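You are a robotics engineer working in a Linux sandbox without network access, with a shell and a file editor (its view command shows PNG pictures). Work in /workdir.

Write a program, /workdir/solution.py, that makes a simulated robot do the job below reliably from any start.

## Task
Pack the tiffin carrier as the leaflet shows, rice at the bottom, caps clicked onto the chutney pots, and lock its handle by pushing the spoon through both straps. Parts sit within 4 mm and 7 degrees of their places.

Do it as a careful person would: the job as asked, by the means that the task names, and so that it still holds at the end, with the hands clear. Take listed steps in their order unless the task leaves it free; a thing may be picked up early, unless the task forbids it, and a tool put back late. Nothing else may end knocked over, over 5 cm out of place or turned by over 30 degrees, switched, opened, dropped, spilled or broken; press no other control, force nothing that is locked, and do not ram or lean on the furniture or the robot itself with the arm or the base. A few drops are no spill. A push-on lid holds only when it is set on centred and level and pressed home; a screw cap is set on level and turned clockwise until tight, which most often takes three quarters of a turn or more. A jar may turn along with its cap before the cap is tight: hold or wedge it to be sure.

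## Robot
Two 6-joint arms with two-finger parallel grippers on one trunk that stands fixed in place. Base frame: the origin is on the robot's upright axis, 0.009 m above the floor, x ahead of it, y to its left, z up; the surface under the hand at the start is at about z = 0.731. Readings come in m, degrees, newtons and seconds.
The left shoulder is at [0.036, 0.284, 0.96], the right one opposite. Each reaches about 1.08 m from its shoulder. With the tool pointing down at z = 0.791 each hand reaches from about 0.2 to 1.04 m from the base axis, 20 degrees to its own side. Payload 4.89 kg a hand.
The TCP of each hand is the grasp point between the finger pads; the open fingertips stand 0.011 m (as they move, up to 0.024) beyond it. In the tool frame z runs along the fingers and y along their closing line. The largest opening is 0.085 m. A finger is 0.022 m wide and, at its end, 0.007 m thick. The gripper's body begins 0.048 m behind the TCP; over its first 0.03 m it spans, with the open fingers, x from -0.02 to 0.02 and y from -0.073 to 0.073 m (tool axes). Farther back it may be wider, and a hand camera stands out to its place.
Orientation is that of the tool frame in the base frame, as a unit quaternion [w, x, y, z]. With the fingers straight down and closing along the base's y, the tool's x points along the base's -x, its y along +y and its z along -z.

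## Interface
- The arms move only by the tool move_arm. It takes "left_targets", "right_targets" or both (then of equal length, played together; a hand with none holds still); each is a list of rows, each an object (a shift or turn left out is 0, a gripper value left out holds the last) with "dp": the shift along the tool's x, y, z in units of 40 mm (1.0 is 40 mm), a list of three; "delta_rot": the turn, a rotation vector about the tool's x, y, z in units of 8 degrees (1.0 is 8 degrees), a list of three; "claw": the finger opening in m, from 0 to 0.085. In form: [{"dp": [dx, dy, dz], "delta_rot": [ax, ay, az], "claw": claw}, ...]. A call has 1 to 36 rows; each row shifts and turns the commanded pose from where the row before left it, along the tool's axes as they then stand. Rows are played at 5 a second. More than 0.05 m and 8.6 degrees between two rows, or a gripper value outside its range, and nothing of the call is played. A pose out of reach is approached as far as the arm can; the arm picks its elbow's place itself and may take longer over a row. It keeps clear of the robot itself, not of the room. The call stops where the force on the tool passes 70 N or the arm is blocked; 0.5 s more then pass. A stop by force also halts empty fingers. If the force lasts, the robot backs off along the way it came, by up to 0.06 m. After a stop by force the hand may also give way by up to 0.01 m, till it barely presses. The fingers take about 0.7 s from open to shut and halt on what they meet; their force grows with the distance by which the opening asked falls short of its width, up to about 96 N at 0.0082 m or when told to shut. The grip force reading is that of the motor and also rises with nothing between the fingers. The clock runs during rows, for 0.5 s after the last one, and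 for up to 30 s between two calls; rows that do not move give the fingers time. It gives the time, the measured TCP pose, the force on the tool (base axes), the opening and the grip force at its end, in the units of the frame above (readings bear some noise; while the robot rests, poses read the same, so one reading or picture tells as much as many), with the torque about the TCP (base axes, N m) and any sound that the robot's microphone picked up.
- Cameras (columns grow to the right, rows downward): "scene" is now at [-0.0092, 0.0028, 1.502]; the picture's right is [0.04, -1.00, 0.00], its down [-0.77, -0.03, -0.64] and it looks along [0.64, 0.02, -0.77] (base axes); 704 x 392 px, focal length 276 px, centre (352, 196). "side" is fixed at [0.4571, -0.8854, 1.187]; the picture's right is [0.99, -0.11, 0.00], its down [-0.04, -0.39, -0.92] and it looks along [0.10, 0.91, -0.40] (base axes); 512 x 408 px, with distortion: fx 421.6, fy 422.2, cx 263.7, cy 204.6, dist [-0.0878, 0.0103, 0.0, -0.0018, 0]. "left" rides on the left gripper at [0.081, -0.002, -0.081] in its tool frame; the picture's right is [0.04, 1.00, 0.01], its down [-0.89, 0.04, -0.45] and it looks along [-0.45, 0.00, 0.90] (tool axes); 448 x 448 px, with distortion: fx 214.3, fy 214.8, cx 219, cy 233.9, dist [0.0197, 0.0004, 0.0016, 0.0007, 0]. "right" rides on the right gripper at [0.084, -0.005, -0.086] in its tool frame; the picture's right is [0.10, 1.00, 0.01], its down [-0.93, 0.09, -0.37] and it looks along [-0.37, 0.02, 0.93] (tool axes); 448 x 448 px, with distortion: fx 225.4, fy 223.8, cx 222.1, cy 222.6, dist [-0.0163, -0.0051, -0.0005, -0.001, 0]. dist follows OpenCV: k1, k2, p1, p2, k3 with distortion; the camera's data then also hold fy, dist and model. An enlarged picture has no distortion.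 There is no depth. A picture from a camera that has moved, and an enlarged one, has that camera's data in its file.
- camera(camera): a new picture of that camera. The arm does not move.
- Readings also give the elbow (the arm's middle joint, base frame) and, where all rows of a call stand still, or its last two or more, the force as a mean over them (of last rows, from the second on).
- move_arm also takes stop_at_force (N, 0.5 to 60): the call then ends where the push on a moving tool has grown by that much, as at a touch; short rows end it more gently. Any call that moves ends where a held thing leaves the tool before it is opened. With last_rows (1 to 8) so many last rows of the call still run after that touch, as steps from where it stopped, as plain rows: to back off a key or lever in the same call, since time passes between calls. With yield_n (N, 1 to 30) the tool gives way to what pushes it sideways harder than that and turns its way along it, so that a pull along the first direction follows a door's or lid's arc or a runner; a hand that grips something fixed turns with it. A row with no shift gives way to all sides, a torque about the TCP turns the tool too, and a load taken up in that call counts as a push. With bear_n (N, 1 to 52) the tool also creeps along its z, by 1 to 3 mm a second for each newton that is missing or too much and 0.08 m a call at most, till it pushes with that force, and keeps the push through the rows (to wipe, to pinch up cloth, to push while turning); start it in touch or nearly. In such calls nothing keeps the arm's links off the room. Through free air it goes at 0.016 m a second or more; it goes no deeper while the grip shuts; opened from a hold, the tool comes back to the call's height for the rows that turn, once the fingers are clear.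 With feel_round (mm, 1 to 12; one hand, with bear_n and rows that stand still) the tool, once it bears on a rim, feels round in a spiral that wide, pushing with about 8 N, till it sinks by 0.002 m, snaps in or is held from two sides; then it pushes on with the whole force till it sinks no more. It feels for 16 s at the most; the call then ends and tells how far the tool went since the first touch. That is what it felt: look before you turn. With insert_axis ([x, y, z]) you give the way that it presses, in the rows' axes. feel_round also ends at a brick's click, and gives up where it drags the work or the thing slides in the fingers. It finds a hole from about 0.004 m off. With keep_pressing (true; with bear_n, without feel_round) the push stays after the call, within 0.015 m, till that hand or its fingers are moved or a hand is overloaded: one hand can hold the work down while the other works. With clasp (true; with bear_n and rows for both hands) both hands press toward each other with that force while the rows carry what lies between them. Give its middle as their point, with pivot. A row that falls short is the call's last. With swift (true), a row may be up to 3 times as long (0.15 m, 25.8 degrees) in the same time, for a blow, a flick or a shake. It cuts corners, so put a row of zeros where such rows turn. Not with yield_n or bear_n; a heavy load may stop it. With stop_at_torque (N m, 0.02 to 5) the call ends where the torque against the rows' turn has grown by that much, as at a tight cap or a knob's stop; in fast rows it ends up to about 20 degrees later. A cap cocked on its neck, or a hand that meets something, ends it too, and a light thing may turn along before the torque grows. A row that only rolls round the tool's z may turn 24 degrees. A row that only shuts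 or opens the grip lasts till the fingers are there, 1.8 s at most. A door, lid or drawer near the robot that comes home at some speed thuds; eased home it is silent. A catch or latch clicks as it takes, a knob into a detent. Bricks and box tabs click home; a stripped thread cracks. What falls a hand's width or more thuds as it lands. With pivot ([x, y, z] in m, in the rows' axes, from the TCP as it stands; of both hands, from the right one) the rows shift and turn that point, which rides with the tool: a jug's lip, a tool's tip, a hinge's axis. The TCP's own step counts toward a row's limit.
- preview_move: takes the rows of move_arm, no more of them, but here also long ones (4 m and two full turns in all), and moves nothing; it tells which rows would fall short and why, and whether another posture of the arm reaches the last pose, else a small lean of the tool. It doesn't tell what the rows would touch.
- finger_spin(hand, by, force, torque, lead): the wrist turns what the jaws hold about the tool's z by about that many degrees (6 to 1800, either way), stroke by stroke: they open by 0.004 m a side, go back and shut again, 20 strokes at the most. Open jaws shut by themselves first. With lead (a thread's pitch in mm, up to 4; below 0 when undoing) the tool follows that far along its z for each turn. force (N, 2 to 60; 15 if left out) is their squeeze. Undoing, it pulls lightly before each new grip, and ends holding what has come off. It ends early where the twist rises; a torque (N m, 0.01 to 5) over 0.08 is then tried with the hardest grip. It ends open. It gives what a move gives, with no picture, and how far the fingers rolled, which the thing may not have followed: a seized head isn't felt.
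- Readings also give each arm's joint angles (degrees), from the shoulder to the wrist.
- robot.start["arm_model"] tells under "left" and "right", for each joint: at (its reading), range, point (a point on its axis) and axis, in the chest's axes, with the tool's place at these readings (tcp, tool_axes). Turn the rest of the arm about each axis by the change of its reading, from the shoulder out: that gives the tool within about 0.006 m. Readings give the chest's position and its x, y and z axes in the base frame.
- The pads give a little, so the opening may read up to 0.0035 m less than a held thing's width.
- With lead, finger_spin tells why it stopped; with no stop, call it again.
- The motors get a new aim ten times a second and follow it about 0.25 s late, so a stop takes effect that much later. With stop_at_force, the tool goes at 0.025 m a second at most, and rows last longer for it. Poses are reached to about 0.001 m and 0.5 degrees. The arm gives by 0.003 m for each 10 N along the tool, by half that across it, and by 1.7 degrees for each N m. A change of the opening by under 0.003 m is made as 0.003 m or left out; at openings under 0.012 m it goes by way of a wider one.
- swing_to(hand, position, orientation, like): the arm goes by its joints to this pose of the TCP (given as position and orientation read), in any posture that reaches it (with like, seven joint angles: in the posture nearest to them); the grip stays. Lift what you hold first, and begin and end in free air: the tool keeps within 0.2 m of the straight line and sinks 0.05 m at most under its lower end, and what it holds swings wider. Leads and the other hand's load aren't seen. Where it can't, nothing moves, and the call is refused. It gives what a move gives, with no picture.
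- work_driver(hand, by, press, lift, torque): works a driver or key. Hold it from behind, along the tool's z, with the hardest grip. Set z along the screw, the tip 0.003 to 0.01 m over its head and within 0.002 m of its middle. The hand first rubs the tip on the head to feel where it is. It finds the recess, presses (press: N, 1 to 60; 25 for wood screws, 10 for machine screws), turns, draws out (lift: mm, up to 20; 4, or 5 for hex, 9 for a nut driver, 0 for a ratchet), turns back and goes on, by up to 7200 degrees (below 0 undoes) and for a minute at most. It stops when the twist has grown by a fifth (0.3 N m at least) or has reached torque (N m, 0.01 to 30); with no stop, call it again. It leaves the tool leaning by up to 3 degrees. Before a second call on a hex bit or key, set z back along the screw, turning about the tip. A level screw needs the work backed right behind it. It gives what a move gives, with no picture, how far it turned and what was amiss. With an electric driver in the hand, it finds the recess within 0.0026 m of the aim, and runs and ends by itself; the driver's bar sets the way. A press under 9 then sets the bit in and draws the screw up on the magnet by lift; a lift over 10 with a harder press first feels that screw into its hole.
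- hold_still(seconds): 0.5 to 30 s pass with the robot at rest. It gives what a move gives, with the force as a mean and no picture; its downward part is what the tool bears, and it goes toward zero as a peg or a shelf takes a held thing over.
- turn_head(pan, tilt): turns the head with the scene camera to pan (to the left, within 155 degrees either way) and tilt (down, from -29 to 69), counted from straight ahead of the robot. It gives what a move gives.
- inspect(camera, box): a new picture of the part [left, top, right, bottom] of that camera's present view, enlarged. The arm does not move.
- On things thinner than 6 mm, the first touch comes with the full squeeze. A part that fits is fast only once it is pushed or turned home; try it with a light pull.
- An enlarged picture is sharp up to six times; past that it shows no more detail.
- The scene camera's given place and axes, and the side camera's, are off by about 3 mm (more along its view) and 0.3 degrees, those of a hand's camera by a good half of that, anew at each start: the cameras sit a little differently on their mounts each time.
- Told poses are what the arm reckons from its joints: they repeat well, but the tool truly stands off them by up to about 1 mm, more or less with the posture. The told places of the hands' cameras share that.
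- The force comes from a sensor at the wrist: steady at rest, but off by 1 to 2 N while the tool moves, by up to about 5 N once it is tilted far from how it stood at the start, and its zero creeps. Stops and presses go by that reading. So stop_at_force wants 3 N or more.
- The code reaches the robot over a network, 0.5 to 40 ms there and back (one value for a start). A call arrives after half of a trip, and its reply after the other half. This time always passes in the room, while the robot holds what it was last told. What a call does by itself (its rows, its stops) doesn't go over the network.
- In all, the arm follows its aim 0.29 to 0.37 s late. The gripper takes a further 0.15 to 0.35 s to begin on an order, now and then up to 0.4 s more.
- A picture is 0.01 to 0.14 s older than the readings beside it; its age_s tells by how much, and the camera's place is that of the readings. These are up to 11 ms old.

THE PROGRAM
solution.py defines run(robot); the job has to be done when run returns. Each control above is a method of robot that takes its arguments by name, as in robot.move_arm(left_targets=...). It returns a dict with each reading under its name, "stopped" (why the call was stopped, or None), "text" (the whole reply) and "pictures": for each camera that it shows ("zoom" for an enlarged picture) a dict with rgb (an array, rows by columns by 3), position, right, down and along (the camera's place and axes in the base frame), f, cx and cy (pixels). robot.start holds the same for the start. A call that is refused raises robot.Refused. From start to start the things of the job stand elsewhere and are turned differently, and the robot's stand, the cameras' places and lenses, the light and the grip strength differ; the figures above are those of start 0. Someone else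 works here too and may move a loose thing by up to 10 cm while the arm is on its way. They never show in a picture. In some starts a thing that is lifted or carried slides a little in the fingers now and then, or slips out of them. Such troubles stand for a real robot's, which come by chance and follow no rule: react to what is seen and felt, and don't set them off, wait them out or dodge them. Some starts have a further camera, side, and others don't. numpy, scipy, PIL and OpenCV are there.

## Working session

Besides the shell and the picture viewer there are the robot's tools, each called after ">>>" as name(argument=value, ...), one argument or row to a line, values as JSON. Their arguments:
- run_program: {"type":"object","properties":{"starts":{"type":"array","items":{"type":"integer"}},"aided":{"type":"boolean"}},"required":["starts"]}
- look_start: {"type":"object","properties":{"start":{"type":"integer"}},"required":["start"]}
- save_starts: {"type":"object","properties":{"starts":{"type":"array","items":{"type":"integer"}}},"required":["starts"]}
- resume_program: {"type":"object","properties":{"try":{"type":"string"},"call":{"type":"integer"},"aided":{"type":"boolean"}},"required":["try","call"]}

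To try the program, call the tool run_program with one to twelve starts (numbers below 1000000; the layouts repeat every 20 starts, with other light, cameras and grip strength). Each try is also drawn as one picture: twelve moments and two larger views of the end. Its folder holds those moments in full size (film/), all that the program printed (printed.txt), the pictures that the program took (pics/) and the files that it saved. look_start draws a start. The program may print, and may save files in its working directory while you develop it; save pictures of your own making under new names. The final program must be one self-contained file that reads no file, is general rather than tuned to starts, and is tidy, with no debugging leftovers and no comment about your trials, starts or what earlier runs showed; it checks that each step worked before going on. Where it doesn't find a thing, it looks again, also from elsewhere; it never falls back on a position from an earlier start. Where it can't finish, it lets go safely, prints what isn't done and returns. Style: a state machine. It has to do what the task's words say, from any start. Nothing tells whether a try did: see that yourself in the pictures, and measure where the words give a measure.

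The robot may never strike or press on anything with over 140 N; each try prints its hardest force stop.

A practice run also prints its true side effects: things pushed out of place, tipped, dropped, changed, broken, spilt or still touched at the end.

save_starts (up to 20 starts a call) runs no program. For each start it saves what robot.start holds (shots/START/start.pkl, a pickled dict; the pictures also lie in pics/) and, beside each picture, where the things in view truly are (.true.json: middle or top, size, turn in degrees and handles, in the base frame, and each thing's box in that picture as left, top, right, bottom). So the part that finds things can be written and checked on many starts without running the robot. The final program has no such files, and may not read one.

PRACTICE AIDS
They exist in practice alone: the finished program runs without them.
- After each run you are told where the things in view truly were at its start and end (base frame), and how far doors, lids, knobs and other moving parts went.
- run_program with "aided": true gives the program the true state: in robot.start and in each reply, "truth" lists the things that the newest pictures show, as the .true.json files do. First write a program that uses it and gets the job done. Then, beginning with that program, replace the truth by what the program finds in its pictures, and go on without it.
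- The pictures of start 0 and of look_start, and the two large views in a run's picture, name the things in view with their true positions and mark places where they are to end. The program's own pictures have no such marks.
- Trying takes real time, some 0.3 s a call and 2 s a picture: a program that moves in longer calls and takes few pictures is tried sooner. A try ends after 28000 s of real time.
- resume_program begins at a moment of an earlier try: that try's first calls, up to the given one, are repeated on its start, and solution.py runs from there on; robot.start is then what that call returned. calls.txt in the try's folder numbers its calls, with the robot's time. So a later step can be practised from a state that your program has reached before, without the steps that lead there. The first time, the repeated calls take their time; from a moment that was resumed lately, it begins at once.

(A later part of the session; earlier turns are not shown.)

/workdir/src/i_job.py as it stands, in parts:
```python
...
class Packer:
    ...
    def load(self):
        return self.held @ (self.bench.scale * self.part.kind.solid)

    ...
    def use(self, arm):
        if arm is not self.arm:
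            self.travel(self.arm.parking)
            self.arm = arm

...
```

```bash
cd /workdir && cat dev/log.py && cat tools/t.py tools/q.py tools/build.sh tools/resume.sh tools/ed.py
```

```text
# ---- development wrapper (never part of the final file)
import pickle, time, traceback, sys
LOG, FITS, TRACE = [], [], []
np.set_printoptions(precision=1, suppress=True, linewidth=200)
TRUTH = {}
NAMES = {"rice tin": "rice", "quartered tin": "quartered", "green tin": "green", "pot": "chutney", "straps": "frame", "tin": " tin"}


def say(*a):
    TRACE.append("%4d " % (len(LOG) - 1) + " ".join(str(x) for x in a))


def slim(reply):
    out = dict(reply)
    out["pictures"] = {k: dict(p, rgb=cv2.imencode(".jpg", p["rgb"][..., ::-1], [1, 97, cv2.IMWRITE_JPEG_SAMPLING_FACTOR, cv2.IMWRITE_JPEG_SAMPLING_FACTOR_444])[1]) for k, p in reply.get("pictures", {}).items()}
    return out


class Tap:
    def __init__(self, robot):
        self._robot, self.start, self.Refused = robot, robot.start, robot.Refused
        LOG.append(("start", {}, slim(robot.start)))

    def __getattr__(self, name):
        def call(**kw):
            try:
                reply = getattr(self._robot, name)(**kw)
            except self.Refused as e:
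                LOG.append((name, kw, {"refused": str(e)})); say("REFUSED", e)
                raise
            LOG.append((name, kw, slim(reply)))
            if reply.get("pictures"): TRUTH["now"] = reply.get("truth") or []
            if name == "move_arm":
                h = "left" if "left_targets" in kw else "right"; rows = kw[h + "_targets"]
                extra = [l[:110] for l in reply["text"].split("\n") if "heard" in l or "reach" in l]
                if reply["stopped"] or extra or "dp" not in rows[0] or "stop_at_force" in kw and len(rows) < 36:
                    say("   ", h[0], {k: v for k, v in kw.items() if "targets" not in k} or "", "claw %.1f" % (1000 * rows[0]["claw"]) if "claw" in rows[0] else "", 1000 * np.array(reply[h + "_position"]), "F", reply[h + "_force"], "w %.1f g %.1f" % (1000 * reply[h + "_gripper_width"], reply[h + "_grip_force"]),
                        ("TOUCH" if "as much as was asked" in reply["stopped"] else reply["stopped"][:200]) if reply["stopped"] else "", extra or "")
            return reply
        return call


def versus(kind, pose, scale):
    ts = [t for t in TRUTH.get("now", []) if NAMES.get(kind.name, kind.name) in t["name"] and t["size"][0] < .26]
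    if not ts: return ""
    t = min(ts, key=lambda t: np.linalg.norm(1000 * np.array(t["centre"]) - pose @ (0, 0, 500 * t["size"][2])))
    d = pose @ (0, 0, 500 * t["size"][2]) - 1000 * np.array(t["centre"])
    return "| err %s yaw %s tilt* %s" % (d, "%.1f" % wrap(pose.yaw - t["yaw"], 180) if kind.period else "-", t["tilt"])


_vi = View.__init__
def _view_init(self, picture, correction, tool=None, opening=None):
    _vi(self, picture, correction, tool, opening)
    self.info = (len(LOG) - 1, (correction.p, correction.axes), tool and (tool.p, tool.axes), opening)
View.__init__ = _view_init


def _spy(f):
    def g(kind, views, guess, scale, *a, **k):
        r = f(kind, views, guess, scale, *a, **k)
        who = sys._getframe(1).f_code.co_name
        if hasattr(Packer, who):
            FITS.append(dict(who=who, kind=kind.name, views=[v.info for v in views], guess=(guess.p, guess.axes), pose=(r.pose.p, r.pose.axes), scale=r.scale, quality=r.quality, truth=TRUTH.get("now")))
            say("  #%d" % (len(FITS) - 1), who, kind.name, "q %.2f" % r.quality, r.pose.p, "d", r.pose.p - guess.p, "yaw %.1f tilt %.1f" % (r.pose.yaw, r.pose.tilt), "s %.4f" % r.scale if r.scale != scale else "", versus(kind, r.pose, scale))
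        return r
    return g
fit, measure = _spy(fit), _spy(measure)
_mh = measure_held
def measure_held(kind, views, tool, held, scale):
    def measure_load(): return _spy(lambda *a: _mh(kind, views, tool, held, scale))(kind, views, tool @ held, scale)
    return measure_load()


import io, base64, zlib
SNAPS = {}
def freeze(packer, name):
    class P(pickle.Pickler):
        def persistent_id(self, o):
            if isinstance(o, Kind): return ("kind", o.name)
            if isinstance(o, Tap): return ("robot", 0)
            if isinstance(o, type) and globals().get(o.__name__) is o: return ("class", o.__name__)
            if isinstance(o, np.ndarray) and o.ndim == 3 and o.dtype == np.uint8: return ("rgb", o.shape)
    b = io.BytesIO(); P(b, 1 + 1).dump((packer, name)); return zlib.compress(b.getvalue())
def thaw(blob, robot):
    class U(pickle.Unpickler):
        def persistent_load(self, i):
            return {"kind": lambda: next(k for k in globals().values() if isinstance(k, Kind) and k.name == i[1]), "robot": lambda: robot, "class": lambda: globals()[i[1]], "rgb": lambda: np.zeros(i[1], np.uint8)}[i[0]]()
    return U(io.BytesIO(zlib.decompress(blob))).load()
RESUME = None


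def _state(name):
    f = getattr(Packer, name)
    def g(self):
        t = time.process_time()
        if name in ("choose", "take", "aim", "place", "check", "press", "recover"): SNAPS[len(LOG) - 1] = freeze(self, name)
        if name != "choose": say(name.upper(), self.step and self.step.name, self.arm.name if name in ("take", "look") else "")
        try:
            return f(self)
        except Trouble as e:
            say("!! TROUBLE", e); raise
        finally:
            if name in ("plan", "aim") and self.visit:
                g_ = self.visit.goal
                say("    cost %.2f" % self.visit.cost, g_.p, "yaw %.0f pitch %.1f roll %.1f" % ((g_ @ turn(y=180)).yaw, np.degrees(np.arcsin(g_.axes[2, 0])), np.degrees(np.arcsin(g_.axes[2, 1]))), "way", self.visit.way, "cpu %.1f" % (time.process_time() - t))
            if name in ("survey", "search") and self.bench: say("    parts", len(self.bench.loose()))
    setattr(Packer, name, g)
for _s in State: _state(_s.name.lower())

_run = run


def run(robot):
    t0 = time.time()
    try:
        if RESUME:
            packer, name = thaw(base64.b64decode(RESUME), Tap(robot))
            packer.run(State[name.upper()])
        else:
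            _run(Tap(robot))
    except Exception:
        say(traceback.format_exc()); print(traceback.format_exc()[-600:])
    finally:
        pickle.dump((LOG, FITS, SNAPS), open("log.pkl", "wb"))
        open("trace.txt", "w").write("\n".join(TRACE) + "\n")
        print("real %.0f s, cpu %.0f s, calls %d" % (time.time() - t0, time.process_time(), len(LOG)))
# python tools/t.py RUN [a b] : compact trace;  without range: troubles with context
import sys,glob,re
for r in sorted(glob.glob('/workdir/runs/'+sys.argv[1]+('*' if '_' not in sys.argv[1] else ''))):
    T=[re.sub(r' +',' ',l).replace("{'stop_at_force': 4}",'feel').replace('[ ','[').replace(' ]',']').replace(' yaw - ',' ').strip()[:230] for l in open(r+'/trace.txt')]
    print('==',r[14:])
    if len(sys.argv)>3:
        for l in T:
            if not l.split()[0].isdigit() or int(sys.argv[2])<=int(l.split()[0])<=int(sys.argv[3]): print(l)
    else:
        n=int(sys.argv[2]) if len(sys.argv)>2 else 2
        keep=set()
        for i,l in enumerate(T):
            if 'TROUBLE' in l or 'Traceback' in l or 'REFUSED' in l:
                keep|=set(range(i-n,i+1)); keep.add(max(j for j in range(i) if re.match(r'\d+ [A-Z]{3}',T[j])))
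        for i in sorted(keep): print(T[i])
# python tools/q.py RUNGLOB : soft closings (asked squeeze / w-asked / g / duration), then g after lift and at release
import sys; sys.path.insert(0,'/workdir/tools')
from d import *
for r in sorted(glob.glob('/workdir/runs/'+sys.argv[1]+'*')):
    L=pickle.load(open(r+'/log.pkl','rb')); gm=max(max(e[2].get('left_grip_force',0),e[2].get('right_grip_force',0)) for e in L[0]); print(r[14:],gm)
    for F in L[1]:
        if F['who']=='take' and F['kind'] in('idli','laddu'):
            W=(45.9 if F['kind']=='idli' else 31.5)*F['scale']; out=[]; last=None
            for i in range(F['views'][0][0]+1,len(L[0])):
                n,kw,q=L[0][i]
                if n!='move_arm': break
                h='left' if 'left_targets' in kw else 'right'; row=kw[h+'_targets'][0]
                w,g=1000*q[h+'_gripper_width'],q[h+'_grip_force']
                if 'claw' in row and 1000*row['claw']<W+.6: out.append('%.1f/%.1f/%.1f/%.1fs%s'%(W-1000*row['claw'],w-1000*row['claw'],g,q['time_s']-L[0][i-1][2]['time_s'],'!' if q['stopped'] else ''))
                elif out and 'claw' not in row and row: last=(W-w,g)
            if out: print('  ',F['kind'][0],h[0],*out[:4],'-> %.1f %.1f'%last if last else '')
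#!/bin/bash
# tools/build.sh [dev]
cd /workdir; cat src/*.py > solution.py
[ "$1" = dev ] && cat dev/log.py >> solution.py
python -c "import ast;ast.parse(open('/workdir/solution.py').read())" && python -c "import solution" && wc -l solution.py
#!/bin/bash
# tools/resume.sh RUN CALL [extra.py] : dev build that goes on from that snapshot
cd /workdir; tools/build.sh dev; python -c "
import pickle,base64
S=pickle.load(open('runs/$1/log.pkl','rb'))[2]
open('solution.py','a').write('\nRESUME=%r\n'%base64.b64encode(S[$2]))"
[ -n "$3" ] && cat $3 >> solution.py; true
def sub(f,*pairs):
    import glob
    f=glob.glob('/workdir/src/'+f+'*')[0] if '/' not in f else f
    s=open(f).read()
    for a,b in zip(pairs[::2],pairs[1::2]):
        assert s.count(a)==1,(s.count(a),a)
        s=s.replace(a,b)
    open(f,'w').write(s)
def block(f,start,end,new):
    import glob
    f=glob.glob('/workdir/src/'+f+'*')[0] if '/' not in f else f
    s=open(f).read(); assert s.count(start)==1,(s.count(start),start)
    i=s.index(start); j=s.index(end,i+1) if end else len(s)
    open(f,'w').write(s[:i]+new+s[j:])
```

```bash
cd /workdir && python tools/t.py 024_start5 | head -40; ls runs | tail -20
```

```text
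== 024_start5
503 PLACE lid
509 r feel [653. -36.9 922.1] F [-0.3, 0.6, 1.9] w 48.6 g 20.7 TOUCH
511 #126 measure_load lid q 0.46 [652.9 -37.5 886.5] d [-0.4 -1.3 -5.6] yaw 22.5 tilt 0.5 | err [-0. -3.5 -5.5] tilt* 16
511 !! TROUBLE it has slid in the fingers
526 CHECK lid
530 #130 check lid q 0.79 [653.1 -36.2 885.7] d [-0.2 3.2 4.2] yaw 82.3 tilt 3.3 | err [0.1 -0.7 0.6] tilt* 4
530 !! TROUBLE it doesn't sit right
611 PLACE spoon
665 r feel [638.8 -297.6 920.5] F [0.9, 1.3, 1.8] w 29.0 g 26.7 TOUCH
667 #163 measure_load spoon q 0.81 [643.4 -210.6 905.5] d [0.1 -0.6 0.3] yaw -93.9 tilt 0.0 | err [-0.7 -0.6 2.5] yaw 0.1 tilt* 9
667 !! TROUBLE it doesn't go into its place
684 CHECK spoon
688 #166 check spoon q 0.23 [658.5 -64.8 905.2] d [2. -10. -0.] yaw -101.0 tilt 0.0 | err [26.5 121.2 159.2] yaw -35.0 tilt* 1
688 !! TROUBLE it isn't to be seen in its place
688 LOOK spoon right
692 #167 look spoon q 0.16 [674.1 -72.9 905.2] d [17.6 -18.1 0.] yaw -98.8 tilt 0.0 | err [42.1 113.1 159.2] yaw -32.8 tilt* 1
692 !! TROUBLE it isn't where it was last seen
703 #168 look spoon q 0.82 [631.3 -187.5 747.] d [1.1 -3. -1.7] yaw -66.2 tilt 4.9 | err [-0.5 -1.3 1.] yaw -0.2 tilt* 1
703 PLAN spoon
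703 !! TROUBLE no hand can get at it
722 PLACE spoon
733 r feel [630.5 -157.4 929.6] F [1.0, 2.7, 2.1] w 29.7 g 26.5 TOUCH
735 #174 measure_load spoon q 0.45 [649.7 -72.9 915.2] d [-1. 1.6 9.3] yaw -103.4 tilt 7.0 | err [-0.4 4.7 -16.8] yaw 1.6 tilt* 20
735 !! TROUBLE it has slid in the fingers
742 PLACE spoon
753 r feel [625.2 -170.5 932.6] F [-0.8, -1.7, -1.0] w 29.7 g 26.8 TOUCH
755 #178 measure_load spoon q 0.68 [645.2 -90.9 911.2] d [0.7 -0.6 6.7] yaw -105.5 tilt 5.3 | err [-0.9 -1.2 2.2] yaw 0.5 tilt* 4
755 !! TROUBLE it has slid in the fingers
758 PLACE spoon
762 r feel [623.3 -266. 780.] F [-0.6, 1.3, 3.5] w 28.7 g 26.6
763 r claw 39.3 [623.2 -265.9 779.1] F [0.1, 1.3, 1.8] w 39.2 g 0.0
765 !! TROUBLE it was set aside for a better grip
765 LOOK spoon right
769 #180 look spoon q 0.83 [629.6 -212.7 746.9] d [0.1 0.3 -1.8] yaw -97.8 tilt 6.7 | err [-1. -1.7 0.9] yaw -0.8 tilt* 1
769 !! TROUBLE it isn't where it was last seen
017_start7
017_start9
018_start0
018_start1
019_start0
019_start1
020_start0
021_start2
021_start3
021_start4
021_start9
022_start4
023_start4
024_start2
024_start3
024_start5
024_start6
024_start7
024_start8
024_start9
```

```bash
cd /workdir && python tools/t.py 024_start5 470 640 | cut -c1-200; python tools/q.py '02[14]'
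```

```text
== 024_start5
471 #114 remeasure green tin q 0.74 [653.3 -36.9 837.4] d [0.7 -0.4 -1.9] yaw 82.3 tilt 0.0 | err [0.3 -0.9 -1.6] yaw 0.3 tilt* 0
471 #115 remeasure straps q 0.77 [652.7 -39.5 746.3] d [-0.6 -2.5 -0.9] yaw 82.7 tilt 0.0
472 #116 measure_load laddu q 0.96 [708.4 22.4 963.9] d [-0.3 -0.3 -0.2] yaw 82.5 tilt 9.8 | err [0.1 -1.4 -0.8] tilt* 10
472 cost 1.21 [647.3 -78.2 876.] yaw 82 pitch -0.2 roll -0.0 way [0. 0. 51.3] cpu 0.4
472 PLACE laddu 2
477 r feel [647.4 -78.8 875.9] F [-0.3, 0.3, 1.1] w 32.9 g 2.4
478 r claw 34.5 [647.4 -78.8 875.9] F [0.1, 0.5, 1.5] w 35.3 g 0.0
480 CHECK laddu 2
484 #117 remeasure green tin q 0.80 [653.2 -37. 838.3] d [-0.1 -0. 0.9] yaw 82.3 tilt 0.0 | err [0.2 -1. -0.7] yaw 0.3 tilt* 0
484 #118 remeasure straps q 0.77 [652.5 -39.7 746.6] d [-0.7 -2.8 0.3] yaw 82.7 tilt 0.0
484 #119 check laddu q 0.74 [647.5 -76.5 842.9] d [-0.4 -0.2 -0.] yaw 82.3 tilt 0.0 | err [-0.5 -0.5 -0.6] tilt* 0
484 LOOK lid right
488 #120 look lid q 0.78 [638.1 -237.4 748.] d [0.2 -0.5 0.7] yaw 0.0 tilt 0.0 | err [-0.9 -0.4 1.] tilt* 0
488 PLAN lid
488 cost 0.24 [638.1 -237.4 780.9] yaw 75 pitch -0.0 roll 0.0 way [0. 0. 45.] cpu 0.2
488 TAKE lid right
491 #121 take lid q 0.87 [638.8 -237.6 747.] d [0.7 -0.2 -1.] yaw 0.0 tilt 0.0 | err [-0.2 -0.6 -0.] tilt* 0
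493 r feel [638.4 -237.6 779.8] F [-0.1, 0.8, 1.2] w 59.2 g 0.0
494 r claw 49.8 [638.4 -237.6 779.8] F [0.3, 0.6, 1.4] w 50.0 g 0.1
495 r claw 42.5 [638.4 -237.6 779.9] F [0.2, 0.6, 1.4] w 48.6 g 20.8
496 r {'stop_at_force': 5} [637.9 -236.8 825.8] F [-0.2, 0.5, 0.2] w 48.6 g 20.7
497 #122 measure_load lid q 0.88 [638. -236.7 792.8] d [0. -0. -0.1] yaw -0.2 tilt 0.2 | err [-0. -0.8 -0.2] tilt* 0
498 AIM lid
502 #123 remeasure green tin q 0.49 [653.2 -36.8 837.9] d [0. 0.2 -0.4] yaw 82.4 tilt 0.0 | err [0.2 -0.8 -1.1] yaw 0.4 tilt* 0
502 #124 remeasure straps q 0.22 [653.3 -35.7 746.7] d [0. 1.1 0.1] yaw 82.5 tilt 0.0
503 #125 measure_load lid q 0.91 [692.1 32.9 958.9] d [0.1 0.1 0.2] yaw 22.1 tilt 0.0 | err [0.1 -1.1 -0.1] tilt* 0
503 cost 0.12 [653. -36.9 912.8] yaw 97 pitch 0.7 roll -0.2 way [0. 0. 52.1] cpu 0.2
503 PLACE lid
507 r feel [653.1 -37.1 923.8] F [-0.6, -0.6, 0.5] w 48.6 g 20.1 TOUCH
508 r feel [653. -36.9 922.1] F [-0.4, 0.6, 1.5] w 48.6 g 19.9 TOUCH
509 r feel [653. -36.9 922.1] F [-0.3, 0.6, 1.9] w 48.6 g 20.7 TOUCH
511 #126 measure_load lid q 0.46 [652.9 -37.5 886.5] d [-0.4 -1.3 -5.6] yaw 22.5 tilt 0.5 | err [-0. -3.5 -5.5] tilt* 16
511 !! TROUBLE it has slid in the fingers
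511 RECOVER lid
513 AIM lid
517 #127 remeasure green tin q 0.47 [653.3 -39.3 837.9] d [0. -0. -0.] yaw 82.3 tilt 0.0 | err [-0.7 -0.3 -1.1] yaw -0.7 tilt* 0
517 #128 remeasure straps q 0.12 [654.7 -37.5 747.] d [1.5 1.9 0.4] yaw 80.9 tilt 0.0
518 #129 measure_load lid q 0.30 [689.1 31.4 953.2] d [-0. -0. -0.] yaw 22.5 tilt 0.2 | err [0.1 -3.6 -5.8] tilt* 16
518 cost 0.12 [653.2 -37.9 918.4] yaw 97 pitch 1.1 roll -0.6 way [0. 0. 52.1] cpu 0.2
518 PLACE lid
523 r feel [653.2 -37.3 919.3] F [-0.2, 1.2, 2.3] w 48.6 g 20.3
524 r claw 58.5 [653.2 -37.4 918.3] F [-0.3, 0.6, 1.2] w 58.8 g 0.0
526 CHECK lid
530 #130 check lid q 0.79 [653.1 -36.2 885.7] d [-0.2 3.2 4.2] yaw 82.3 tilt 3.3 | err [0.1 -0.7 0.6] tilt* 4
530 !! TROUBLE it doesn't sit right
530 RECOVER lid
530 LOOK lid right
535 #131 look lid q 0.69 [652.5 -35.4 886.2] d [-0.6 0.8 4.8] yaw 82.3 tilt 3.4 | err [-0.7 0.1 1.2] tilt* 4
535 #132 look handle q 0.31 [536.1 -51.3 796.] d [26.2 1.8 48.3] yaw 79.5 tilt 0.0 | err [27.1 0.7 49.] yaw -0.5 tilt* 0
535 PLAN lid
535 cost 0.24 [651.8 -37.2 919.1] yaw 67 pitch -3.4 roll 0.2 way [0. 0. 45.] cpu 0.3
535 TAKE lid left
538 #133 take lid q 0.78 [652.7 -36.1 886.5] d [0.3 -0.7 0.2] yaw 82.3 tilt 3.4 | err [-0.4 -0.6 1.4] tilt* 4
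540 l feel [651.8 -38.9 919.6] F [-0.3, 0.3, -0.4] w 59.2 g 0.1
541 l claw 49.8 [651.8 -38.9 919.6] F [-0.2, 0.3, -0.6] w 50.0 g 0.0
542 l claw 42.5 [651.9 -39. 919.8] F [-0.2, 0.1, -0.8] w 48.3 g 16.3
543 l {'stop_at_force': 5} [651.7 -37.8 964.1] F [0.0, 0.0, -1.5] w 48.3 g 16.5
544 #134 measure_load lid q 0.85 [652.4 -34.9 930.5] d [-0.3 0.1 -0.3] yaw 82.6 tilt 3.7 | err [-0.6 -0.5 1.5] tilt* 4
545 AIM lid
549 #135 remeasure green tin q 0.40 [653.2 -41.2 840.1] d [3.4 -5.7 2.2] yaw 82.4 tilt 0.0 | err [0.2 -0.2 1.1] yaw -0.6 tilt* 0
549 #136 remeasure straps q 0.18 [653.1 -40.4 746.6] d [-0.1 0.8 0.] yaw 82.5 tilt 0.0
550 #137 measure_load lid q 0.84 [723.5 5.8 965.9] d [-0.1 0.4 -0.1] yaw 82.6 tilt 0.4 | err [-0.5 -0.2 1.9] tilt* 0
550 cost 0.12 [652.5 -42.1 916.] yaw 67 pitch -0.2 roll -1.4 way [0. 0. 49.9] cpu 0.2
550 PLACE lid
554 l feel [652.7 -42.9 918.4] F [0.2, 0.1, 0.3] w 48.3 g 16.5 TOUCH
555 l claw 58.5 [652.7 -42.9 918.5] F [0.1, 0.4, -0.4] w 58.8 g 0.1
557 CHECK lid
561 #138 check lid q 0.75 [653.8 -41.6 884.8] d [0.6 -0.4 1.1] yaw 82.4 tilt 0.0 | err [-0.2 0.4 1.8] tilt* 0
561 LOOK handle left
566 #139 look spoon q 0.77 [463.9 -21.9 759.2] d [-7.6 0.1 10.5] yaw -96.1 tilt 0.0 | err [-0.1 -0.9 1.2] yaw -0.1 tilt* 0
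566 #140 look handle q 0.64 [509. -53.2 748.3] d [-0.8 -0. 0.6] yaw 79.1 tilt 0.0 | err [0. -1.2 1.3] yaw -0.9 tilt* 0
566 PLAN handle
566 cost 0.29 [505.1 -73.8 808.3] yaw -101 pitch 45.0 roll 0.0 way [0. 0. 45.] cpu 0.2
566 TAKE handle right
569 #141 take handle q 0.77 [508.9 -52.3 747.6] d [-0.2 0.8 -0.7] yaw 79.3 tilt 0.0 | err [-0.1 -0.3 0.6] yaw -0.7 tilt* 0
571 r feel [504.5 -73.4 807.4] F [0.1, 1.6, 2.3] w 26.9 g 0.1
572 r claw 18.5 [504.5 -73.4 807.4] F [0.0, 1.7, 2.1] w 18.9 g 0.0
573 r claw 8.2 [504.5 -73.4 807.4] F [0.5, 1.3, 2.1] w 17.1 g 23.5
574 r {'stop_at_force': 5} [504.5 -74. 853.7] F [0.2, 1.9, 0.1] w 17.1 g 24.6
575 #142 measure_load handle q 0.78 [508.3 -52.7 793.6] d [-0.3 0.3 -0.2] yaw 79.6 tilt 0.2 | err [-0.6 0.3 -0.4] yaw 0.6 tilt* 0
576 AIM handle
580 #143 remeasure straps q 0.71 [653.3 -38.5 746.6] d [0.1 2.7 0.] yaw 83.3 tilt 0.0
581 #144 measure_load handle q 0.71 [590.8 -81.2 950.1] d [0.2 0.4 -0.3] yaw 82.2 tilt 0.1 | err [-0.2 -0.2 0.1] yaw 0.2 tilt* 0
581 cost 0.12 [650.7 -60.3 959.3] yaw -97 pitch 44.7 roll 0.1 way [0. 0. 33.2] cpu 0.1
581 PLACE handle
585 r feel [650.6 -60.3 961.6] F [0.1, 1.7, 2.0] w 17.1 g 23.9 TOUCH
586 r claw 27.2 [650.6 -60.3 961.7] F [0.2, 2.1, 1.6] w 27.6 g 0.0
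588 CHECK handle
592 #145 check handle q 0.60 [652.9 -39.7 900.4] d [-0.5 -1.2 0.] yaw 82.6 tilt 0.0 | err [-0.1 -0.7 -0.6] yaw -0.4 tilt* 0
592 LOOK spoon right
596 #146 look spoon q 0.87 [462.9 -21.6 760.1] d [-1. 0.3 1.] yaw -96.1 tilt 8.6 | err [-0.7 -0.6 2.1] yaw -0.1 tilt* 0
596 PLAN spoon
596 cost 0.88 [455.6 -110.5 775.6] yaw -100 pitch 50.4 roll -8.6 way [0. 0. 45.] cpu 0.3
596 TAKE spoon right
599 #147 take spoon q 0.93 [462.6 -21.2 760.1] d [-0.3 0.3 -0.] yaw -96.2 tilt 8.6 | err [-1. -0.2 2.1] yaw -0.2 tilt* 0
601 r feel [455.4 -110.4 775.6] F [0.5, 2.3, 2.4] w 39.5 g 0.0
602 r claw 30.6 [455.3 -110.5 775.6] F [0.4, 1.9, 2.2] w 30.8 g 0.0
603 r claw 0.3 [455.3 -110.5 775.6] F [0.1, 2.3, 2.6] w 29.0 g 26.8
604 r {'stop_at_force': 5} [455.8 -110.6 821.] F [0.4, 2.3, 1.5] w 29.0 g 26.8
605 #148 measure_load spoon q 0.91 [463.3 -20.8 805.2] d [-0.3 0.6 -0.2] yaw -96.5 tilt 8.0 | err [-0.3 -0.8 2.2] yaw -0.5 tilt* 0
606 AIM spoon
610 #149 remeasure handle q 0.44 [656.3 -39.2 900.4] d [2. -0.4 0.] yaw 85.8 tilt 0.0 | err [3.3 -0.2 -0.6] yaw 2.8 tilt* 0
611 #150 measure_load spoon q 0.89 [596.6 -20.4 1009.1] d [0.2 -0.6 -0.2] yaw -98.0 tilt 0.4 | err [-0.4 -0.4 2.1] yaw 0.0 tilt* 8
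611 cost 0.18 [648.6 -146.2 919.4] yaw -94 pitch 52.5 roll -0.3 way [-11.9 -163.6 0.] cpu 0.3
611 PLACE spoon
615 r feel [637.5 -304.7 918.9] F [0.4, 2.0, 1.5] w 29.0 g 27.2 TOUCH
616 r feel [637.1 -301.6 918.9] F [0.4, 0.9, 1.6] w 29.0 g 27.1 TOUCH
617 r feel [637.4 -301.6 919.1] F [0.1, 1.2, 1.8] w 29.0 g 26.2 TOUCH
619 #151 measure_load spoon q 0.86 [643.4 -213.6 905.1] d [0.5 1. -0.7] yaw -94.2 tilt 1.0 | err [-0.6 0.4 2.1] yaw -0.2 tilt* 8
620 r feel [637.9 -297.9 920.6] F [1.1, 1.4, 1.8] w 29.0 g 26.6 TOUCH
621 r feel [637.9 -297.8 920.6] F [1.2, 1.5, 1.8] w 29.0 g 26.7 TOUCH
623 #152 measure_load spoon q 0.87 [641.8 -209.8 904.5] d [-0.1 0.2 0.2] yaw -94.2 tilt 0.9 | err [-0.3 0.3 2.5] yaw -0.2 tilt* 8
624 r feel [636.2 -297.7 919.6] F [0.5, 1.9, 2.1] w 29.0 g 27.1 TOUCH
625 r feel [636.1 -297.7 919.6] F [0.4, 1.7, 1.8] w 29.0 g 26.8 TOUCH
627 #153 measure_load spoon q 0.85 [643.3 -209.6 903.2] d [-0.4 0.1 0.4] yaw -94.0 tilt 0.9 | err [-0.7 0.4 2.2] yaw 0.0 tilt* 9
628 r feel [637.1 -297.8 917.9] F [-0.3, 1.9, 1.8] w 29.0 g 27.4 TOUCH
629 r feel [637. -297.8 918.] F [-0.2, 1.5, 1.9] w 29.0 g 27.4 TOUCH
631 #154 measure_load spoon q 0.87 [644.8 -209.6 904.9] d [-0.1 0.1 0.5] yaw -94.0 tilt 1.0 | err [-1.2 0.4 1.9] yaw 0.0 tilt* 9
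632 r feel [639.1 -297.8 919.] F [0.2, 1.7, 1.5] w 29.0 g 26.6 TOUCH
633 r feel [639. -297.8 919.] F [0.4, 1.5, 1.4] w 29.0 g 26.9 TOUCH
635 #155 measure_load spoon q 0.75 [643.7 -209.3 907.2] d [0.1 -0.1 -0.2] yaw -94.0 tilt 1.2 | err [-0.4 0.7 2.2] yaw -0.0 tilt* 9
636 r feel [637.4 -297.9 922.] F [1.2, 1.4, 1.8] w 29.0 g 27.3 TOUCH
637 r feel [637.4 -297.8 922.] F [0.5, 1.5, 1.6] w 29.0 g 26.9 TOUCH
639 #156 measure_load spoon q 0.86 [641.7 -209.3 906.4] d [0.4 0.1 -0.] yaw -94.0 tilt 1.3 | err [-0.4 0.7 2.4] yaw 0.0 tilt* 9
640 r feel [636.1 -297.5 920.7] F [0.0, 1.8, 2.0] w 29.0 g 26.6 TOUCH
021_start2 87.6
   i l 2.4/0.7/2.4/1.1s 2.8/0.6/4.1/1.5s -> 2.2 3.8
   i l 2.4/1.2/3.5/1.5s -> 1.2 3.5
   i l 2.4/1.2/2.7/1.5s 2.8/1.1/4.9/1.5s -> 1.7 4.0
021_start3 68.0
   i r 2.4/1.0/3.0/1.6s 2.8/0.9/4.1/1.7s -> 1.9 4.0
   i l 2.4/-0.3/7.1/1.6s -> 2.7 7.0
   i l 2.4/1.3/3.2/1.6s -> 1.4 3.3
021_start4 45.8
   i l 2.4/1.0/2.5/1.5s 2.8/1.1/3.3/1.6s -> 1.7 3.4
   i l 2.4/1.3/2.9/1.6s 2.8/1.4/3.9/1.1s -> 1.4 3.5
   i l 2.4/-1.4/31.5/1.5s -> 1.4 2.4
   i l 2.4/1.0/2.4/1.8s! 2.8/1.1/2.7/1.5s 3.2/1.5/3.9/1.1s -> 1.7 4.0
   l r 1.0/0.5/6.9/1.5s -> 0.5 7.5
   l l 1.0/2.8/0.1/1.5s 1.4/1.2/2.8/1.6s 1.8/1.3/3.3/1.5s -> 0.5 3.2
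021_start9 0.3
024_start2 87.5
   i l 2.4/0.7/2.4/1.4s 2.8/0.6/4.7/1.2s -> 2.2 4.7
   i l 2.4/0.7/3.9/1.3s -> 1.7 4.0
   i l 2.4/0.7/3.6/1.3s -> 1.7 3.8
   i l 2.4/9.9/0.5/1.8s! 2.8/0.3/10.7/1.4s -> 2.5 9.9
024_start3 71.4
   i r 2.4/1.0/3.3/1.3s -> 1.4 3.5
   i l 2.4/-0.3/8.8/1.4s -> 2.7 8.9
   i l 2.4/1.3/3.7/1.5s -> 1.1 2.5
   i l 2.4/1.0/3.7/1.3s -> 1.4 3.4
   l l 1.0/0.7/3.7/1.3s -> 0.3 2.8
   l l 1.0/1.0/1.7/1.7s 1.4/1.1/3.8/1.3s -> 0.3 3.4
024_start5 27.7
   i l 2.4/0.4/0.1/2.0s! 2.8/1.2/3.5/1.2s -> 1.3 3.6
   i l 2.4/1.1/2.7/1.3s 2.8/5.0/1.7/2.3s! 3.2/1.6/4.0/1.9s -> 1.6 4.2
   i l 2.4/1.1/3.2/1.9s! -> 1.3 2.6
   i l 2.4/0.8/3.0/1.3s 2.8/1.2/2.7/1.2s 3.2/1.2/3.8/2.2s -> 2.0 3.5
   l l 1.0/1.6/3.2/1.2s -> -0.6 3.8
   l r 1.0/1.6/3.3/2.0s! -> -0.6 2.4
024_start6 47.9
   i l 2.4/1.1/2.2/1.2s 2.8/1.0/3.3/1.9s -> 1.8 3.1
   i l 2.4/1.1/2.6/1.2s 2.8/1.5/3.9/1.2s -> 1.3 3.5
   i l 2.4/0.3/0.1/1.8s! 2.8/-0.5/0.0/1.4s 3.2/0.4/0.4/1.4s 3.6/0.8/0.2/1.4s -> -10.0 0.0
   i l 2.4/0.3/0.1/1.9s! 2.8/0.0/0.3/1.2s 3.2/0.4/0.0/1.7s 3.6/0.8/0.0/1.6s -> -10.0 0.1
   i l 2.4/0.6/0.6/1.2s 2.8/0.2/0.7/1.6s 3.2/0.4/1.8/1.6s 3.6/0.8/1.3/1.9s -> -10.2 0.1
   i l 2.4/-0.4/0.1/1.2s 2.8/0.0/0.1/1.3s 3.2/0.4/0.1/1.6s 3.6/-0.2/0.0/1.7s -> -10.2 0.2
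   i l 2.4/-0.2/0.5/1.3s 2.8/0.2/0.1/1.4s 3.2/0.6/0.0/1.5s 3.6/0.8/1.5/1.4s -> -10.7 0.1
   i l 2.4/0.3/1.0/1.4s 2.8/0.0/0.5/1.6s 3.2/0.4/0.1/1.6s 3.6/-0.2/0.8/1.5s -> -10.2 0.2
   i l 2.4/-0.2/1.2/1.3s 2.8/0.2/0.0/1.8s 3.2/0.6/0.1/1.7s 3.6/0.3/1.5/1.6s -> -10.7 0.1
   i l 2.4/0.3/1.0/1.9s 2.8/0.0/1.4/1.4s 3.2/-0.1/0.0/1.4s 3.6/0.8/0.0/1.6s -> -10.0 0.0
024_start7 91.7
   i l 2.4/0.7/3.9/1.3s -> 1.9 4.7
   i l 2.4/0.5/12.7/1.4s -> 1.9 12.9
   i r 2.4/1.3/3.0/1.6s 2.8/1.1/9.2/1.9s! -> 1.7 6.7
   i l 2.4/0.7/3.5/1.4s -> 1.7 3.4
   l l 1.0/-0.0/0.1/1.8s! 1.4/-0.2/0.1/1.2s 1.8/0.2/0.0/1.2s 2.2/0.6/0.0/1.2s -> -16.0 0.1
   l l 1.0/0.8/2.8/1.2s 1.4/0.9/4.3/1.2s -> 0.5 4.0
024_start8 72.6
   i r 2.4/0.5/3.3/1.2s -> 1.9 2.7
   i l 2.4/0.9/2.6/1.6s 2.8/0.9/3.9/1.2s -> 1.9 4.5
   i l 2.4/0.9/3.4/1.5s -> 1.5 3.6
   i l 2.4/0.5/4.4/1.2s -> 1.9 4.1
024_start9 30.9
```

```bash
cd /workdir && cat > tmp/g1.py <<'E'
import sys; sys.path.insert(0,'/workdir/tools')
from d import *
import matplotlib; matplotlib.use('Agg'); import matplotlib.pyplot as plt
E
python -c "import matplotlib" ; cat > tmp/g1.py <<'E'
import sys; sys.path.insert(0,'/workdir/tools')
from d import *
D=[]
for r in sorted(glob.glob('/workdir/runs/02[14]*')):
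    L=pickle.load(open(r+'/log.pkl','rb'))[0]; prev={'left':85,'right':85}
    for i,(n,kw,q) in enumerate(L):
        if n!='move_arm' or 'refused' in q: continue
        h='left' if 'left_targets' in kw else 'right'; row=kw[h+'_targets'][0]
        if 'claw' in row:
            a=1000*row['claw']; D.append((r[14:],i,h,prev[h],a,1000*q[h+'_gripper_width'],q[h+'_grip_force'],q['stopped'])); prev[h]=a
pickle.dump(D,open('/workdir/tmp/claws.pkl','wb'))
for run in ('024_start6',):
    for d in D:
        if d[0]==run and 150<d[1]<330: print(d[1],d[2][0],'%.1f>%.2f w %.1f g %.1f'%d[3:7],(d[7] or '')[:150])
E
python tmp/g1.py | head -70
```

```text
163 l 48.4>57.26 w 58.0 g 0.0 
168 l 57.3>48.56 w 48.8 g 0.1 
169 l 48.6>44.86 w 46.0 g 2.6 
170 l 44.9>48.56 w 48.5 g 0.1 
171 l 48.6>44.46 w 46.0 g 3.9 
185 l 44.5>48.36 w 48.5 g 0.0 
196 l 48.4>57.26 w 57.3 g 0.1 
201 l 57.3>48.56 w 48.5 g 0.0 
202 l 48.6>44.86 w 45.2 g 0.1 stopped in row 3 (left hand): the held thing left the tool; the commanded pose is now the measured one
203 l 44.9>48.56 w 49.3 g 0.0 
204 l 48.6>44.46 w 44.0 g 0.0 
205 l 44.5>48.56 w 49.3 g 0.1 
206 l 48.6>44.06 w 44.5 g 0.4 
207 l 44.1>48.56 w 48.5 g 0.1 
208 l 48.6>43.66 w 44.5 g 0.2 
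209 l 43.7>57.26 w 57.3 g 0.1 
216 l 57.3>57.26 w 57.3 g 0.0 
221 l 57.3>48.56 w 48.5 g 0.1 
222 l 48.6>44.86 w 45.2 g 0.1 stopped in row 3 (left hand): the held thing left the tool; the commanded pose is now the measured one
223 l 44.9>48.56 w 48.0 g 0.2 
224 l 48.6>44.46 w 44.5 g 0.3 
225 l 44.5>48.56 w 48.5 g 0.1 
226 l 48.6>44.06 w 44.5 g 0.0 
227 l 44.1>48.56 w 48.5 g 0.1 
228 l 48.6>43.66 w 44.5 g 0.0 
229 l 43.7>57.26 w 57.3 g 0.1 
236 l 57.3>57.26 w 57.3 g 0.0 
241 l 57.3>48.56 w 48.5 g 0.8 
242 l 48.6>44.86 w 45.5 g 0.6 
243 l 44.9>48.56 w 48.8 g 0.1 
244 l 48.6>44.46 w 44.7 g 0.7 
245 l 44.5>48.56 w 48.8 g 0.3 
246 l 48.6>44.06 w 44.5 g 1.8 
247 l 44.1>48.56 w 48.5 g 0.1 
248 l 48.6>43.66 w 44.5 g 1.3 
249 l 43.7>57.26 w 57.5 g 0.2 
256 l 57.3>57.26 w 57.5 g 0.2 
261 l 57.3>48.56 w 48.5 g 0.1 
262 l 48.6>44.86 w 44.5 g 0.1 
263 l 44.9>48.56 w 48.5 g 0.0 
264 l 48.6>44.46 w 44.5 g 0.1 
265 l 44.5>48.56 w 48.5 g 0.0 
266 l 48.6>44.06 w 44.5 g 0.1 
267 l 44.1>48.56 w 48.5 g 0.1 
268 l 48.6>43.66 w 43.5 g 0.0 
269 l 43.7>57.26 w 57.5 g 0.1 
276 l 57.3>57.26 w 57.5 g 0.1 
281 l 57.3>48.56 w 48.5 g 0.1 
282 l 48.6>44.86 w 44.7 g 0.5 
283 l 44.9>48.56 w 48.8 g 0.0 
284 l 48.6>44.46 w 44.7 g 0.1 
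285 l 44.5>48.56 w 48.8 g 0.1 
286 l 48.6>44.06 w 44.7 g 0.0 
287 l 44.1>48.56 w 48.8 g 0.1 
288 l 48.6>43.66 w 44.5 g 1.5 
289 l 43.7>57.26 w 58.0 g 0.0 
296 l 57.3>57.26 w 58.0 g 0.1 
301 l 57.3>48.56 w 49.3 g 0.2 
302 l 48.6>44.86 w 45.2 g 1.0 
303 l 44.9>48.56 w 49.3 g 1.2 
304 l 48.6>44.46 w 44.5 g 0.5 
305 l 44.5>48.56 w 48.5 g 0.1 
306 l 48.6>44.06 w 44.5 g 0.1 
307 l 44.1>48.56 w 48.5 g 0.0 
308 l 48.6>43.66 w 43.5 g 0.8 
309 l 43.7>57.26 w 57.5 g 0.0 
316 l 57.3>57.26 w 57.5 g 0.1 
321 l 57.3>48.56 w 48.5 g 0.1 
322 l 48.6>44.86 w 44.7 g 1.2 
323 l 44.9>48.56 w 48.8 g 0.1 Traceback (most recent call last):
  File "<string>", line 1, in <module>
    import matplotlib
ModuleNotFoundError: No module named 'matplotlib'
```

```bash
cd /workdir && ls runs/024_start6 runs/024_start6/film; cat runs/024_start6/printed.txt | tail -15; cat tools/d.py | head -70
```

```text
runs/024_start6:
calls.txt
film
film.png
log.pkl
pics
printed.txt
solution.py
trace.txt

runs/024_start6/film:
00_0s.png
01_25s.png
02_56s.png
03_90s.png
04_117s.png
05_155s.png
06_200s.png
07_253s.png
08_320s.png
09_429s.png
10_539s.png
11_667s.png
idli 1: it doesn't sit right
idli 3: the fingers didn't get hold of it
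idli 3: the fingers didn't get hold of it
idli 3: the fingers didn't get hold of it
idli 3: the fingers didn't get hold of it
idli 3: the fingers didn't get hold of it
idli 3: the fingers didn't get hold of it
idli 3: the fingers didn't get hold of it
idli 3: the fingers didn't get hold of it
Not done: idli 3, idli 4, green tin, pot 1, pot 2, cap 1, cap 2, laddu 1, laddu 2, lid, handle, spoon
real 482 s, cpu 48 s, calls 353
import sys,pickle,glob,fnmatch,json,types
import numpy as np,cv2
np.set_printoptions(precision=2,suppress=True,linewidth=200)
for _f in sorted(glob.glob('/workdir/src/*.py')): exec(compile(open(_f).read(),_f,'exec'))
def data(run):
    return pickle.load(open(run+'/data.pkl','rb'))
def mkview(e,corr=Pose()):
    return View(e['pic'],corr,e['tool'] and Pose(*e['tool']),e['opening'])
def sheet(ims,cols,out='/workdir/tmp/a.png',k=1):
    if k!=1: ims=[cv2.resize(i,None,fx=k,fy=k,interpolation=cv2.INTER_AREA) for i in ims]
    rows=[ims[i:i+cols] for i in range(0,len(ims),cols)]
    W=max(sum(i.shape[1] for i in r) for r in rows); Hh=sum(max(i.shape[0] for i in r) for r in rows)
    M=np.zeros((Hh,W,3),np.uint8); y=0
    for r in rows:
        x=0
        for i in r: M[y:y+i.shape[0],x:x+i.shape[1]]=i if i.ndim==3 else i[...,None]; x+=i.shape[1]
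        y+=max(i.shape[0] for i in r)
    cv2.imwrite(out,M[...,::-1])
def label(im,t):
    im=np.ascontiguousarray(im).copy(); cv2.putText(im,str(t),(3,16),0,0.55,(255,255,0),1); return im
def kind_of(name):
    for k,K in (('rice','RICE_TIN'),('quartered','QUARTERED_TIN'),('green','GREEN_TIN'),('frame','FRAME'),('idli','IDLI'),('chutney','POT'),('cap','CAP'),('laddu','LADDU'),('lid','LID'),('handle','HANDLE'),('spoon','SPOON')):
        if k in name: return globals()[K]
def tpose(t): return turn(z=t.get('yaw',0)).moved(1000*np.array(t['centre'])-(0,0,500*t['size'][2]))
def draw(v,kind,pose,scale,k=1,col=(0,255,0),im=None):
    im=cv2.resize(v.rgb,None,fx=k,fy=k,interpolation=cv2.INTER_CUBIC) if im is None else im
    o=kind.seen(pose,scale,v.pose.p); vis=v.shows(o.points)
    for u,s in zip((v.pixels(o.points)+.5)*k-.5,vis):
        if abs(u).max()<5000: cv2.circle(im,(int(round(u[0])),int(round(u[1]))),1,col if s else (255,0,0),-1)
    return im
RUNS=sorted(glob.glob('/workdir/runs/01[67]_*'),key=lambda r:r[-1])
def things_of(D):
    out={}
    for e in D:
        for t in e['truth'] or []:
            if t['size'][0]<.25: out[t['name'],tuple(np.round(t['centre'],2))]=t
    return list(out.values())
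CAL=pickle.load(open('/workdir/tmp/cal.pkl','rb'))
def cview(r,e): return mkview(e,Pose(*CAL[r[-1],e['cam']][:2]) if e['cam']!='scene' else Pose())
CAL0=pickle.load(open('/workdir/tmp/cal0.pkl','rb'))
def old(run):
    return {e['tag']:e for e in pickle.load(open('/workdir/runs/%s_start0/log.pkl'%run,'rb'))}
def oview(e):
    c=CAL0.get(e['cam'],np.zeros(6)); corr=turn(*np.degrees(c[3:6])).moved(1000*c[:3])
    return View(e['pic'],corr,otool(e) if e['cam']==e['hand'] else None,min(85,1000*e['w']))
def otool(e): return Pose(1000*e['p'],e['R'])

def runlog(r):
    r=glob.glob('/workdir/runs/'+r+'*')[0]
    return pickle.load(open(r+'/log.pkl','rb'))
def lview(LOG,info):
    i,corr,tool,opening=info
    p=dict(LOG[i][2]['pictures']['zoom']); p['rgb']=cv2.imdecode(p['rgb'],1)[...,::-1].copy()
    return View(p,Pose(*corr),tool and Pose(*tool),opening)
KINDS={k.name:k for k in list(globals().values()) if isinstance(k,Kind)}
def fviews(L,n):
    f=L[1][n]; return KINDS[f['kind']],[lview(L[0],i) for i in f['views']],Pose(*f['guess']),Pose(*f['pose']),f['scale']
def truth_near(F,kind,p):
    ts=[t for t in F['truth'] or [] if kind_of(t['name']) is kind and t['size'][0]<.26]
    return min(ts,key=lambda t:np.linalg.norm(1000*np.array(t['centre'])-p.p),default=None)
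def supportfn(kind,v,pose,s,reach=1.2):
    o=kind.seen(pose,s,v.pose.p); o=o[v.shows(o.points)]
    a,e,st=nearest_edges(v,o,kind.tint,reach); ok=st>2
    n=a@pose.axes; n*=np.sign(np.sum(n*(pose.inverse()@o.points-UP*kind.level*s),1))[:,None]
    return np.degrees(np.arcsin(n[ok,2])),(e*np.sum(n*(a@pose.axes),1))[ok]/s
def binned(x,y,edges):
    x,y=np.concatenate(x),np.concatenate(y)
    return ' '.join('%d:%.2f'%((a+b)/2,np.median(y[(x>=a)&(x<b)])) for a,b in zip(edges,edges[1:]) if ((x>=a)&(x<b)).sum()>8)
import io,zlib
def snap(run,call=None,L=None):
```

```bash
cd /workdir && cat > tmp/g2.py <<'E'
import pickle, numpy as np, collections
D=pickle.load(open('/workdir/tmp/claws.pkl','rb'))
by=collections.defaultdict(list)
for r,i,h,p,a,w,g,s in D:
    if g<0.35 and abs(w-a)<2 and abs(p-a)>3 and not s: by[(r,h,'close' if a<p else 'open')].append(w-a)
for k,v in by.items():
    if len(v)>5: print(k,len(v),'%.2f +- %.2f'%(np.mean(v),np.std(v)),'%.1f..%.1f'%(min(v),max(v)))
print(sorted({round(d[5],1) for d in D if d[0]=='024_start6' and 40<d[5]<60}))
print(sorted({round(d[5],1) for d in D if 40<d[5]<52}))
E
python tmp/g2.py
```

```text
('021_start2', 'left', 'open') 9 0.16 +- 0.42 -0.3..0.8
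('021_start3', 'left', 'open') 6 0.26 +- 0.32 -0.2..0.7
('021_start4', 'left', 'close') 7 0.08 +- 0.39 -0.4..0.7
('021_start4', 'left', 'open') 18 0.23 +- 0.39 -0.4..0.9
('021_start4', 'right', 'close') 12 0.11 +- 0.26 -0.4..0.6
('021_start4', 'right', 'open') 16 0.13 +- 0.30 -0.4..0.6
('024_start2', 'left', 'open') 8 0.15 +- 0.37 -0.3..0.8
('024_start3', 'left', 'close') 8 0.17 +- 0.35 -0.3..0.5
('024_start3', 'left', 'open') 14 0.12 +- 0.22 -0.2..0.5
('024_start3', 'right', 'close') 12 0.16 +- 0.38 -0.4..0.7
('024_start3', 'right', 'open') 13 0.13 +- 0.31 -0.3..0.6
('024_start5', 'right', 'close') 13 -0.02 +- 0.40 -0.6..0.9
('024_start5', 'right', 'open') 17 0.25 +- 0.31 -0.3..0.8
('024_start5', 'left', 'close') 8 0.03 +- 0.28 -0.5..0.4
('024_start5', 'left', 'open') 19 0.23 +- 0.30 -0.3..0.8
('024_start6', 'left', 'close') 26 0.24 +- 0.36 -0.5..0.8
('024_start6', 'left', 'open') 39 0.20 +- 0.34 -0.6..0.7
('024_start7', 'left', 'close') 7 0.04 +- 0.42 -0.5..0.8
('024_start7', 'left', 'open') 12 0.13 +- 0.28 -0.3..0.6
('024_start7', 'right', 'open') 15 0.15 +- 0.29 -0.4..0.6
('024_start7', 'right', 'close') 10 0.06 +- 0.33 -0.4..0.6
('024_start8', 'right', 'open') 8 0.17 +- 0.40 -0.5..0.6
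('024_start8', 'left', 'close') 6 0.01 +- 0.36 -0.4..0.4
('024_start8', 'left', 'open') 11 0.18 +- 0.27 -0.4..0.5
[43.5, 44.0, 44.5, 44.7, 45.2, 45.5, 46.0, 48.0, 48.5, 48.8, 49.3, 57.3, 57.5, 58.0]
[42.1, 42.3, 42.4, 42.7, 42.8, 43.2, 43.3, 43.5, 43.7, 43.9, 44.0, 44.1, 44.5, 44.7, 45.1, 45.2, 45.5, 45.6, 45.8, 45.9, 46.0, 46.2, 46.5, 46.7, 47.3, 47.5, 47.6, 47.7, 47.9, 48.0, 48.1, 48.3, 48.4, 48.5, 48.6, 48.8, 49.0, 49.3, 49.6, 49.7, 50.0, 50.5, 50.7, 50.8, 51.1, 51.2, 51.3, 51.5, 51.7]
```

```bash
cd /workdir && python tools/t.py 024_start6 186 240 | grep -v "claw 4" | cut -c1-170; sed -n 70,100p tools/d.py; cat tools/f.py
```

```text
== 024_start6
187 CHECK idli 2
191 #38 remeasure quartered tin q 0.70 [709.7 25.4 803.9] d [-0.3 0. 0.3] yaw 90.0 tilt 0.0 | err [-0.3 -0.6 -1.1] yaw 0.0 tilt* 0
191 #39 remeasure straps q 0.90 [710. 25.8 756.1] d [0.3 0.4 0.5] yaw 89.8 tilt 0.0
191 #40 check idli q 0.71 [735.4 54.6 808.6] d [-0.9 2.6 0.] yaw 45.0 tilt 0.0 | err [-0.6 -0.4 -0.4] tilt* 0
191 LOOK idli 3 left
195 #41 look idli q 0.93 [772. 425.4 749.3] d [0.4 0.1 -0.7] yaw 4.6 tilt 17.5 | err [0.3 -1.3 0.8] tilt* 18
195 PLAN idli 3
195 cost 1.45 [767.9 428.1 775.1] yaw -113 pitch 7.8 roll 10.5 way [0. 0. 45.] cpu 1.6
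195 TAKE idli 3 left
198 #42 take idli q 0.98 [771.3 426.2 748.9] d [-0.6 0.8 -0.3] yaw 4.6 tilt 17.5 | err [-0.3 -0.5 0.4] tilt* 18
200 l feel [766.9 428.7 775.] F [0.1, 0.0, 0.1] w 57.3 g 0.0
209 l claw 57.3 [766.7 428.7 774.6] F [0.1, 0.4, 0.2] w 57.3 g 0.1
209 !! TROUBLE the fingers didn't get hold of it
209 RECOVER idli 3
211 LOOK idli 3 left
215 #43 look idli q 0.97 [630.1 426. 749.1] d [3.8 -3.2 -7.5] yaw -3.9 tilt 16.8 | err [-0. -1.9 0.6] tilt* 18
215 PLAN idli 3
215 cost 1.44 [629.3 428. 775.3] yaw -94 pitch 5.3 roll 2.1 way [0. 0. 45.] cpu 1.5
215 TAKE idli 3 left
218 #44 take idli q 0.98 [629.6 426.7 749.] d [-0.5 0.8 -0.1] yaw -3.9 tilt 16.8 | err [-0.5 -1.1 0.5] tilt* 18
220 l feel [629.1 428.8 775.] F [0.2, -0.1, 0.0] w 57.3 g 0.2
229 l claw 57.3 [629.2 428.8 774.9] F [0.5, 0.0, -0.1] w 57.3 g 0.1
229 !! TROUBLE the fingers didn't get hold of it
229 RECOVER idli 3
231 LOOK idli 3 left
235 #45 look idli q 0.74 [772.6 432.7 743.2] d [1.2 6.5 -5.8] yaw 2.6 tilt 12.8 | err [1.2 -2.1 -2.1] tilt* 0
235 PLAN idli 3
235 cost 1.46 [776.1 431.3 768.] yaw 93 pitch 1.9 roll 7.9 way [0. 0. 45.] cpu 1.4
235 TAKE idli 3 left
238 #46 take idli q 0.50 [772.5 433.5 743.6] d [-0.1 0.8 0.4] yaw 2.6 tilt 12.8 | err [1.1 -1.3 -1.7] tilt* 0
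240 l feel [776.4 432.2 769.] F [-0.8, -0.4, 1.1] w 57.3 g 0.1
def snap(run,call=None,L=None):
    S=(L or runlog(run))[2]
    if call is None: return sorted(S)
    class U(pickle.Unpickler):
        def persistent_load(self, i):
            return {"kind": lambda: KINDS[i[1]], "robot": lambda: None, "class": lambda: globals()[i[1]], "rgb": lambda: np.zeros(i[1], np.uint8)}[i[0]]()
    return U(io.BytesIO(zlib.decompress(S[max(c for c in S if c<=call)]))).load()[0]
# python tools/f.py RUN n n n ...   overlay of fits -> tmp/a.png
import sys; sys.path.insert(0,'/workdir/tools')
from d import *
L=runlog(sys.argv[1]); ims=[]; k=1; cols=3
for a in sys.argv[2:]:
    if a[0]=='k': k=float(a[1:]); continue
    if a[0]=='c': cols=int(a[1:]); continue
    if '_' in a: L=runlog(a); continue
    if a[0]=='p':
        p=list(L[0][int(a[1:])][2]['pictures'].values())[0]; ims.append(label(cv2.resize(cv2.imdecode(p['rgb'],1)[...,::-1],None,fx=k,fy=k,interpolation=cv2.INTER_CUBIC),a)); continue
    kind,vs,g,p,s=fviews(L,int(a))
    for v in vs: ims.append(label(draw(v,kind,p,s,k),'#%s %s q%.2f'%(a,L[1][int(a)]['who'],L[1][int(a)]['quality'])))
sheet(ims,cols)
```

```bash
cd /workdir && python tools/f.py 024_start6 p198 p218 45 p238 46 c3
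```

```text
(no output)
```

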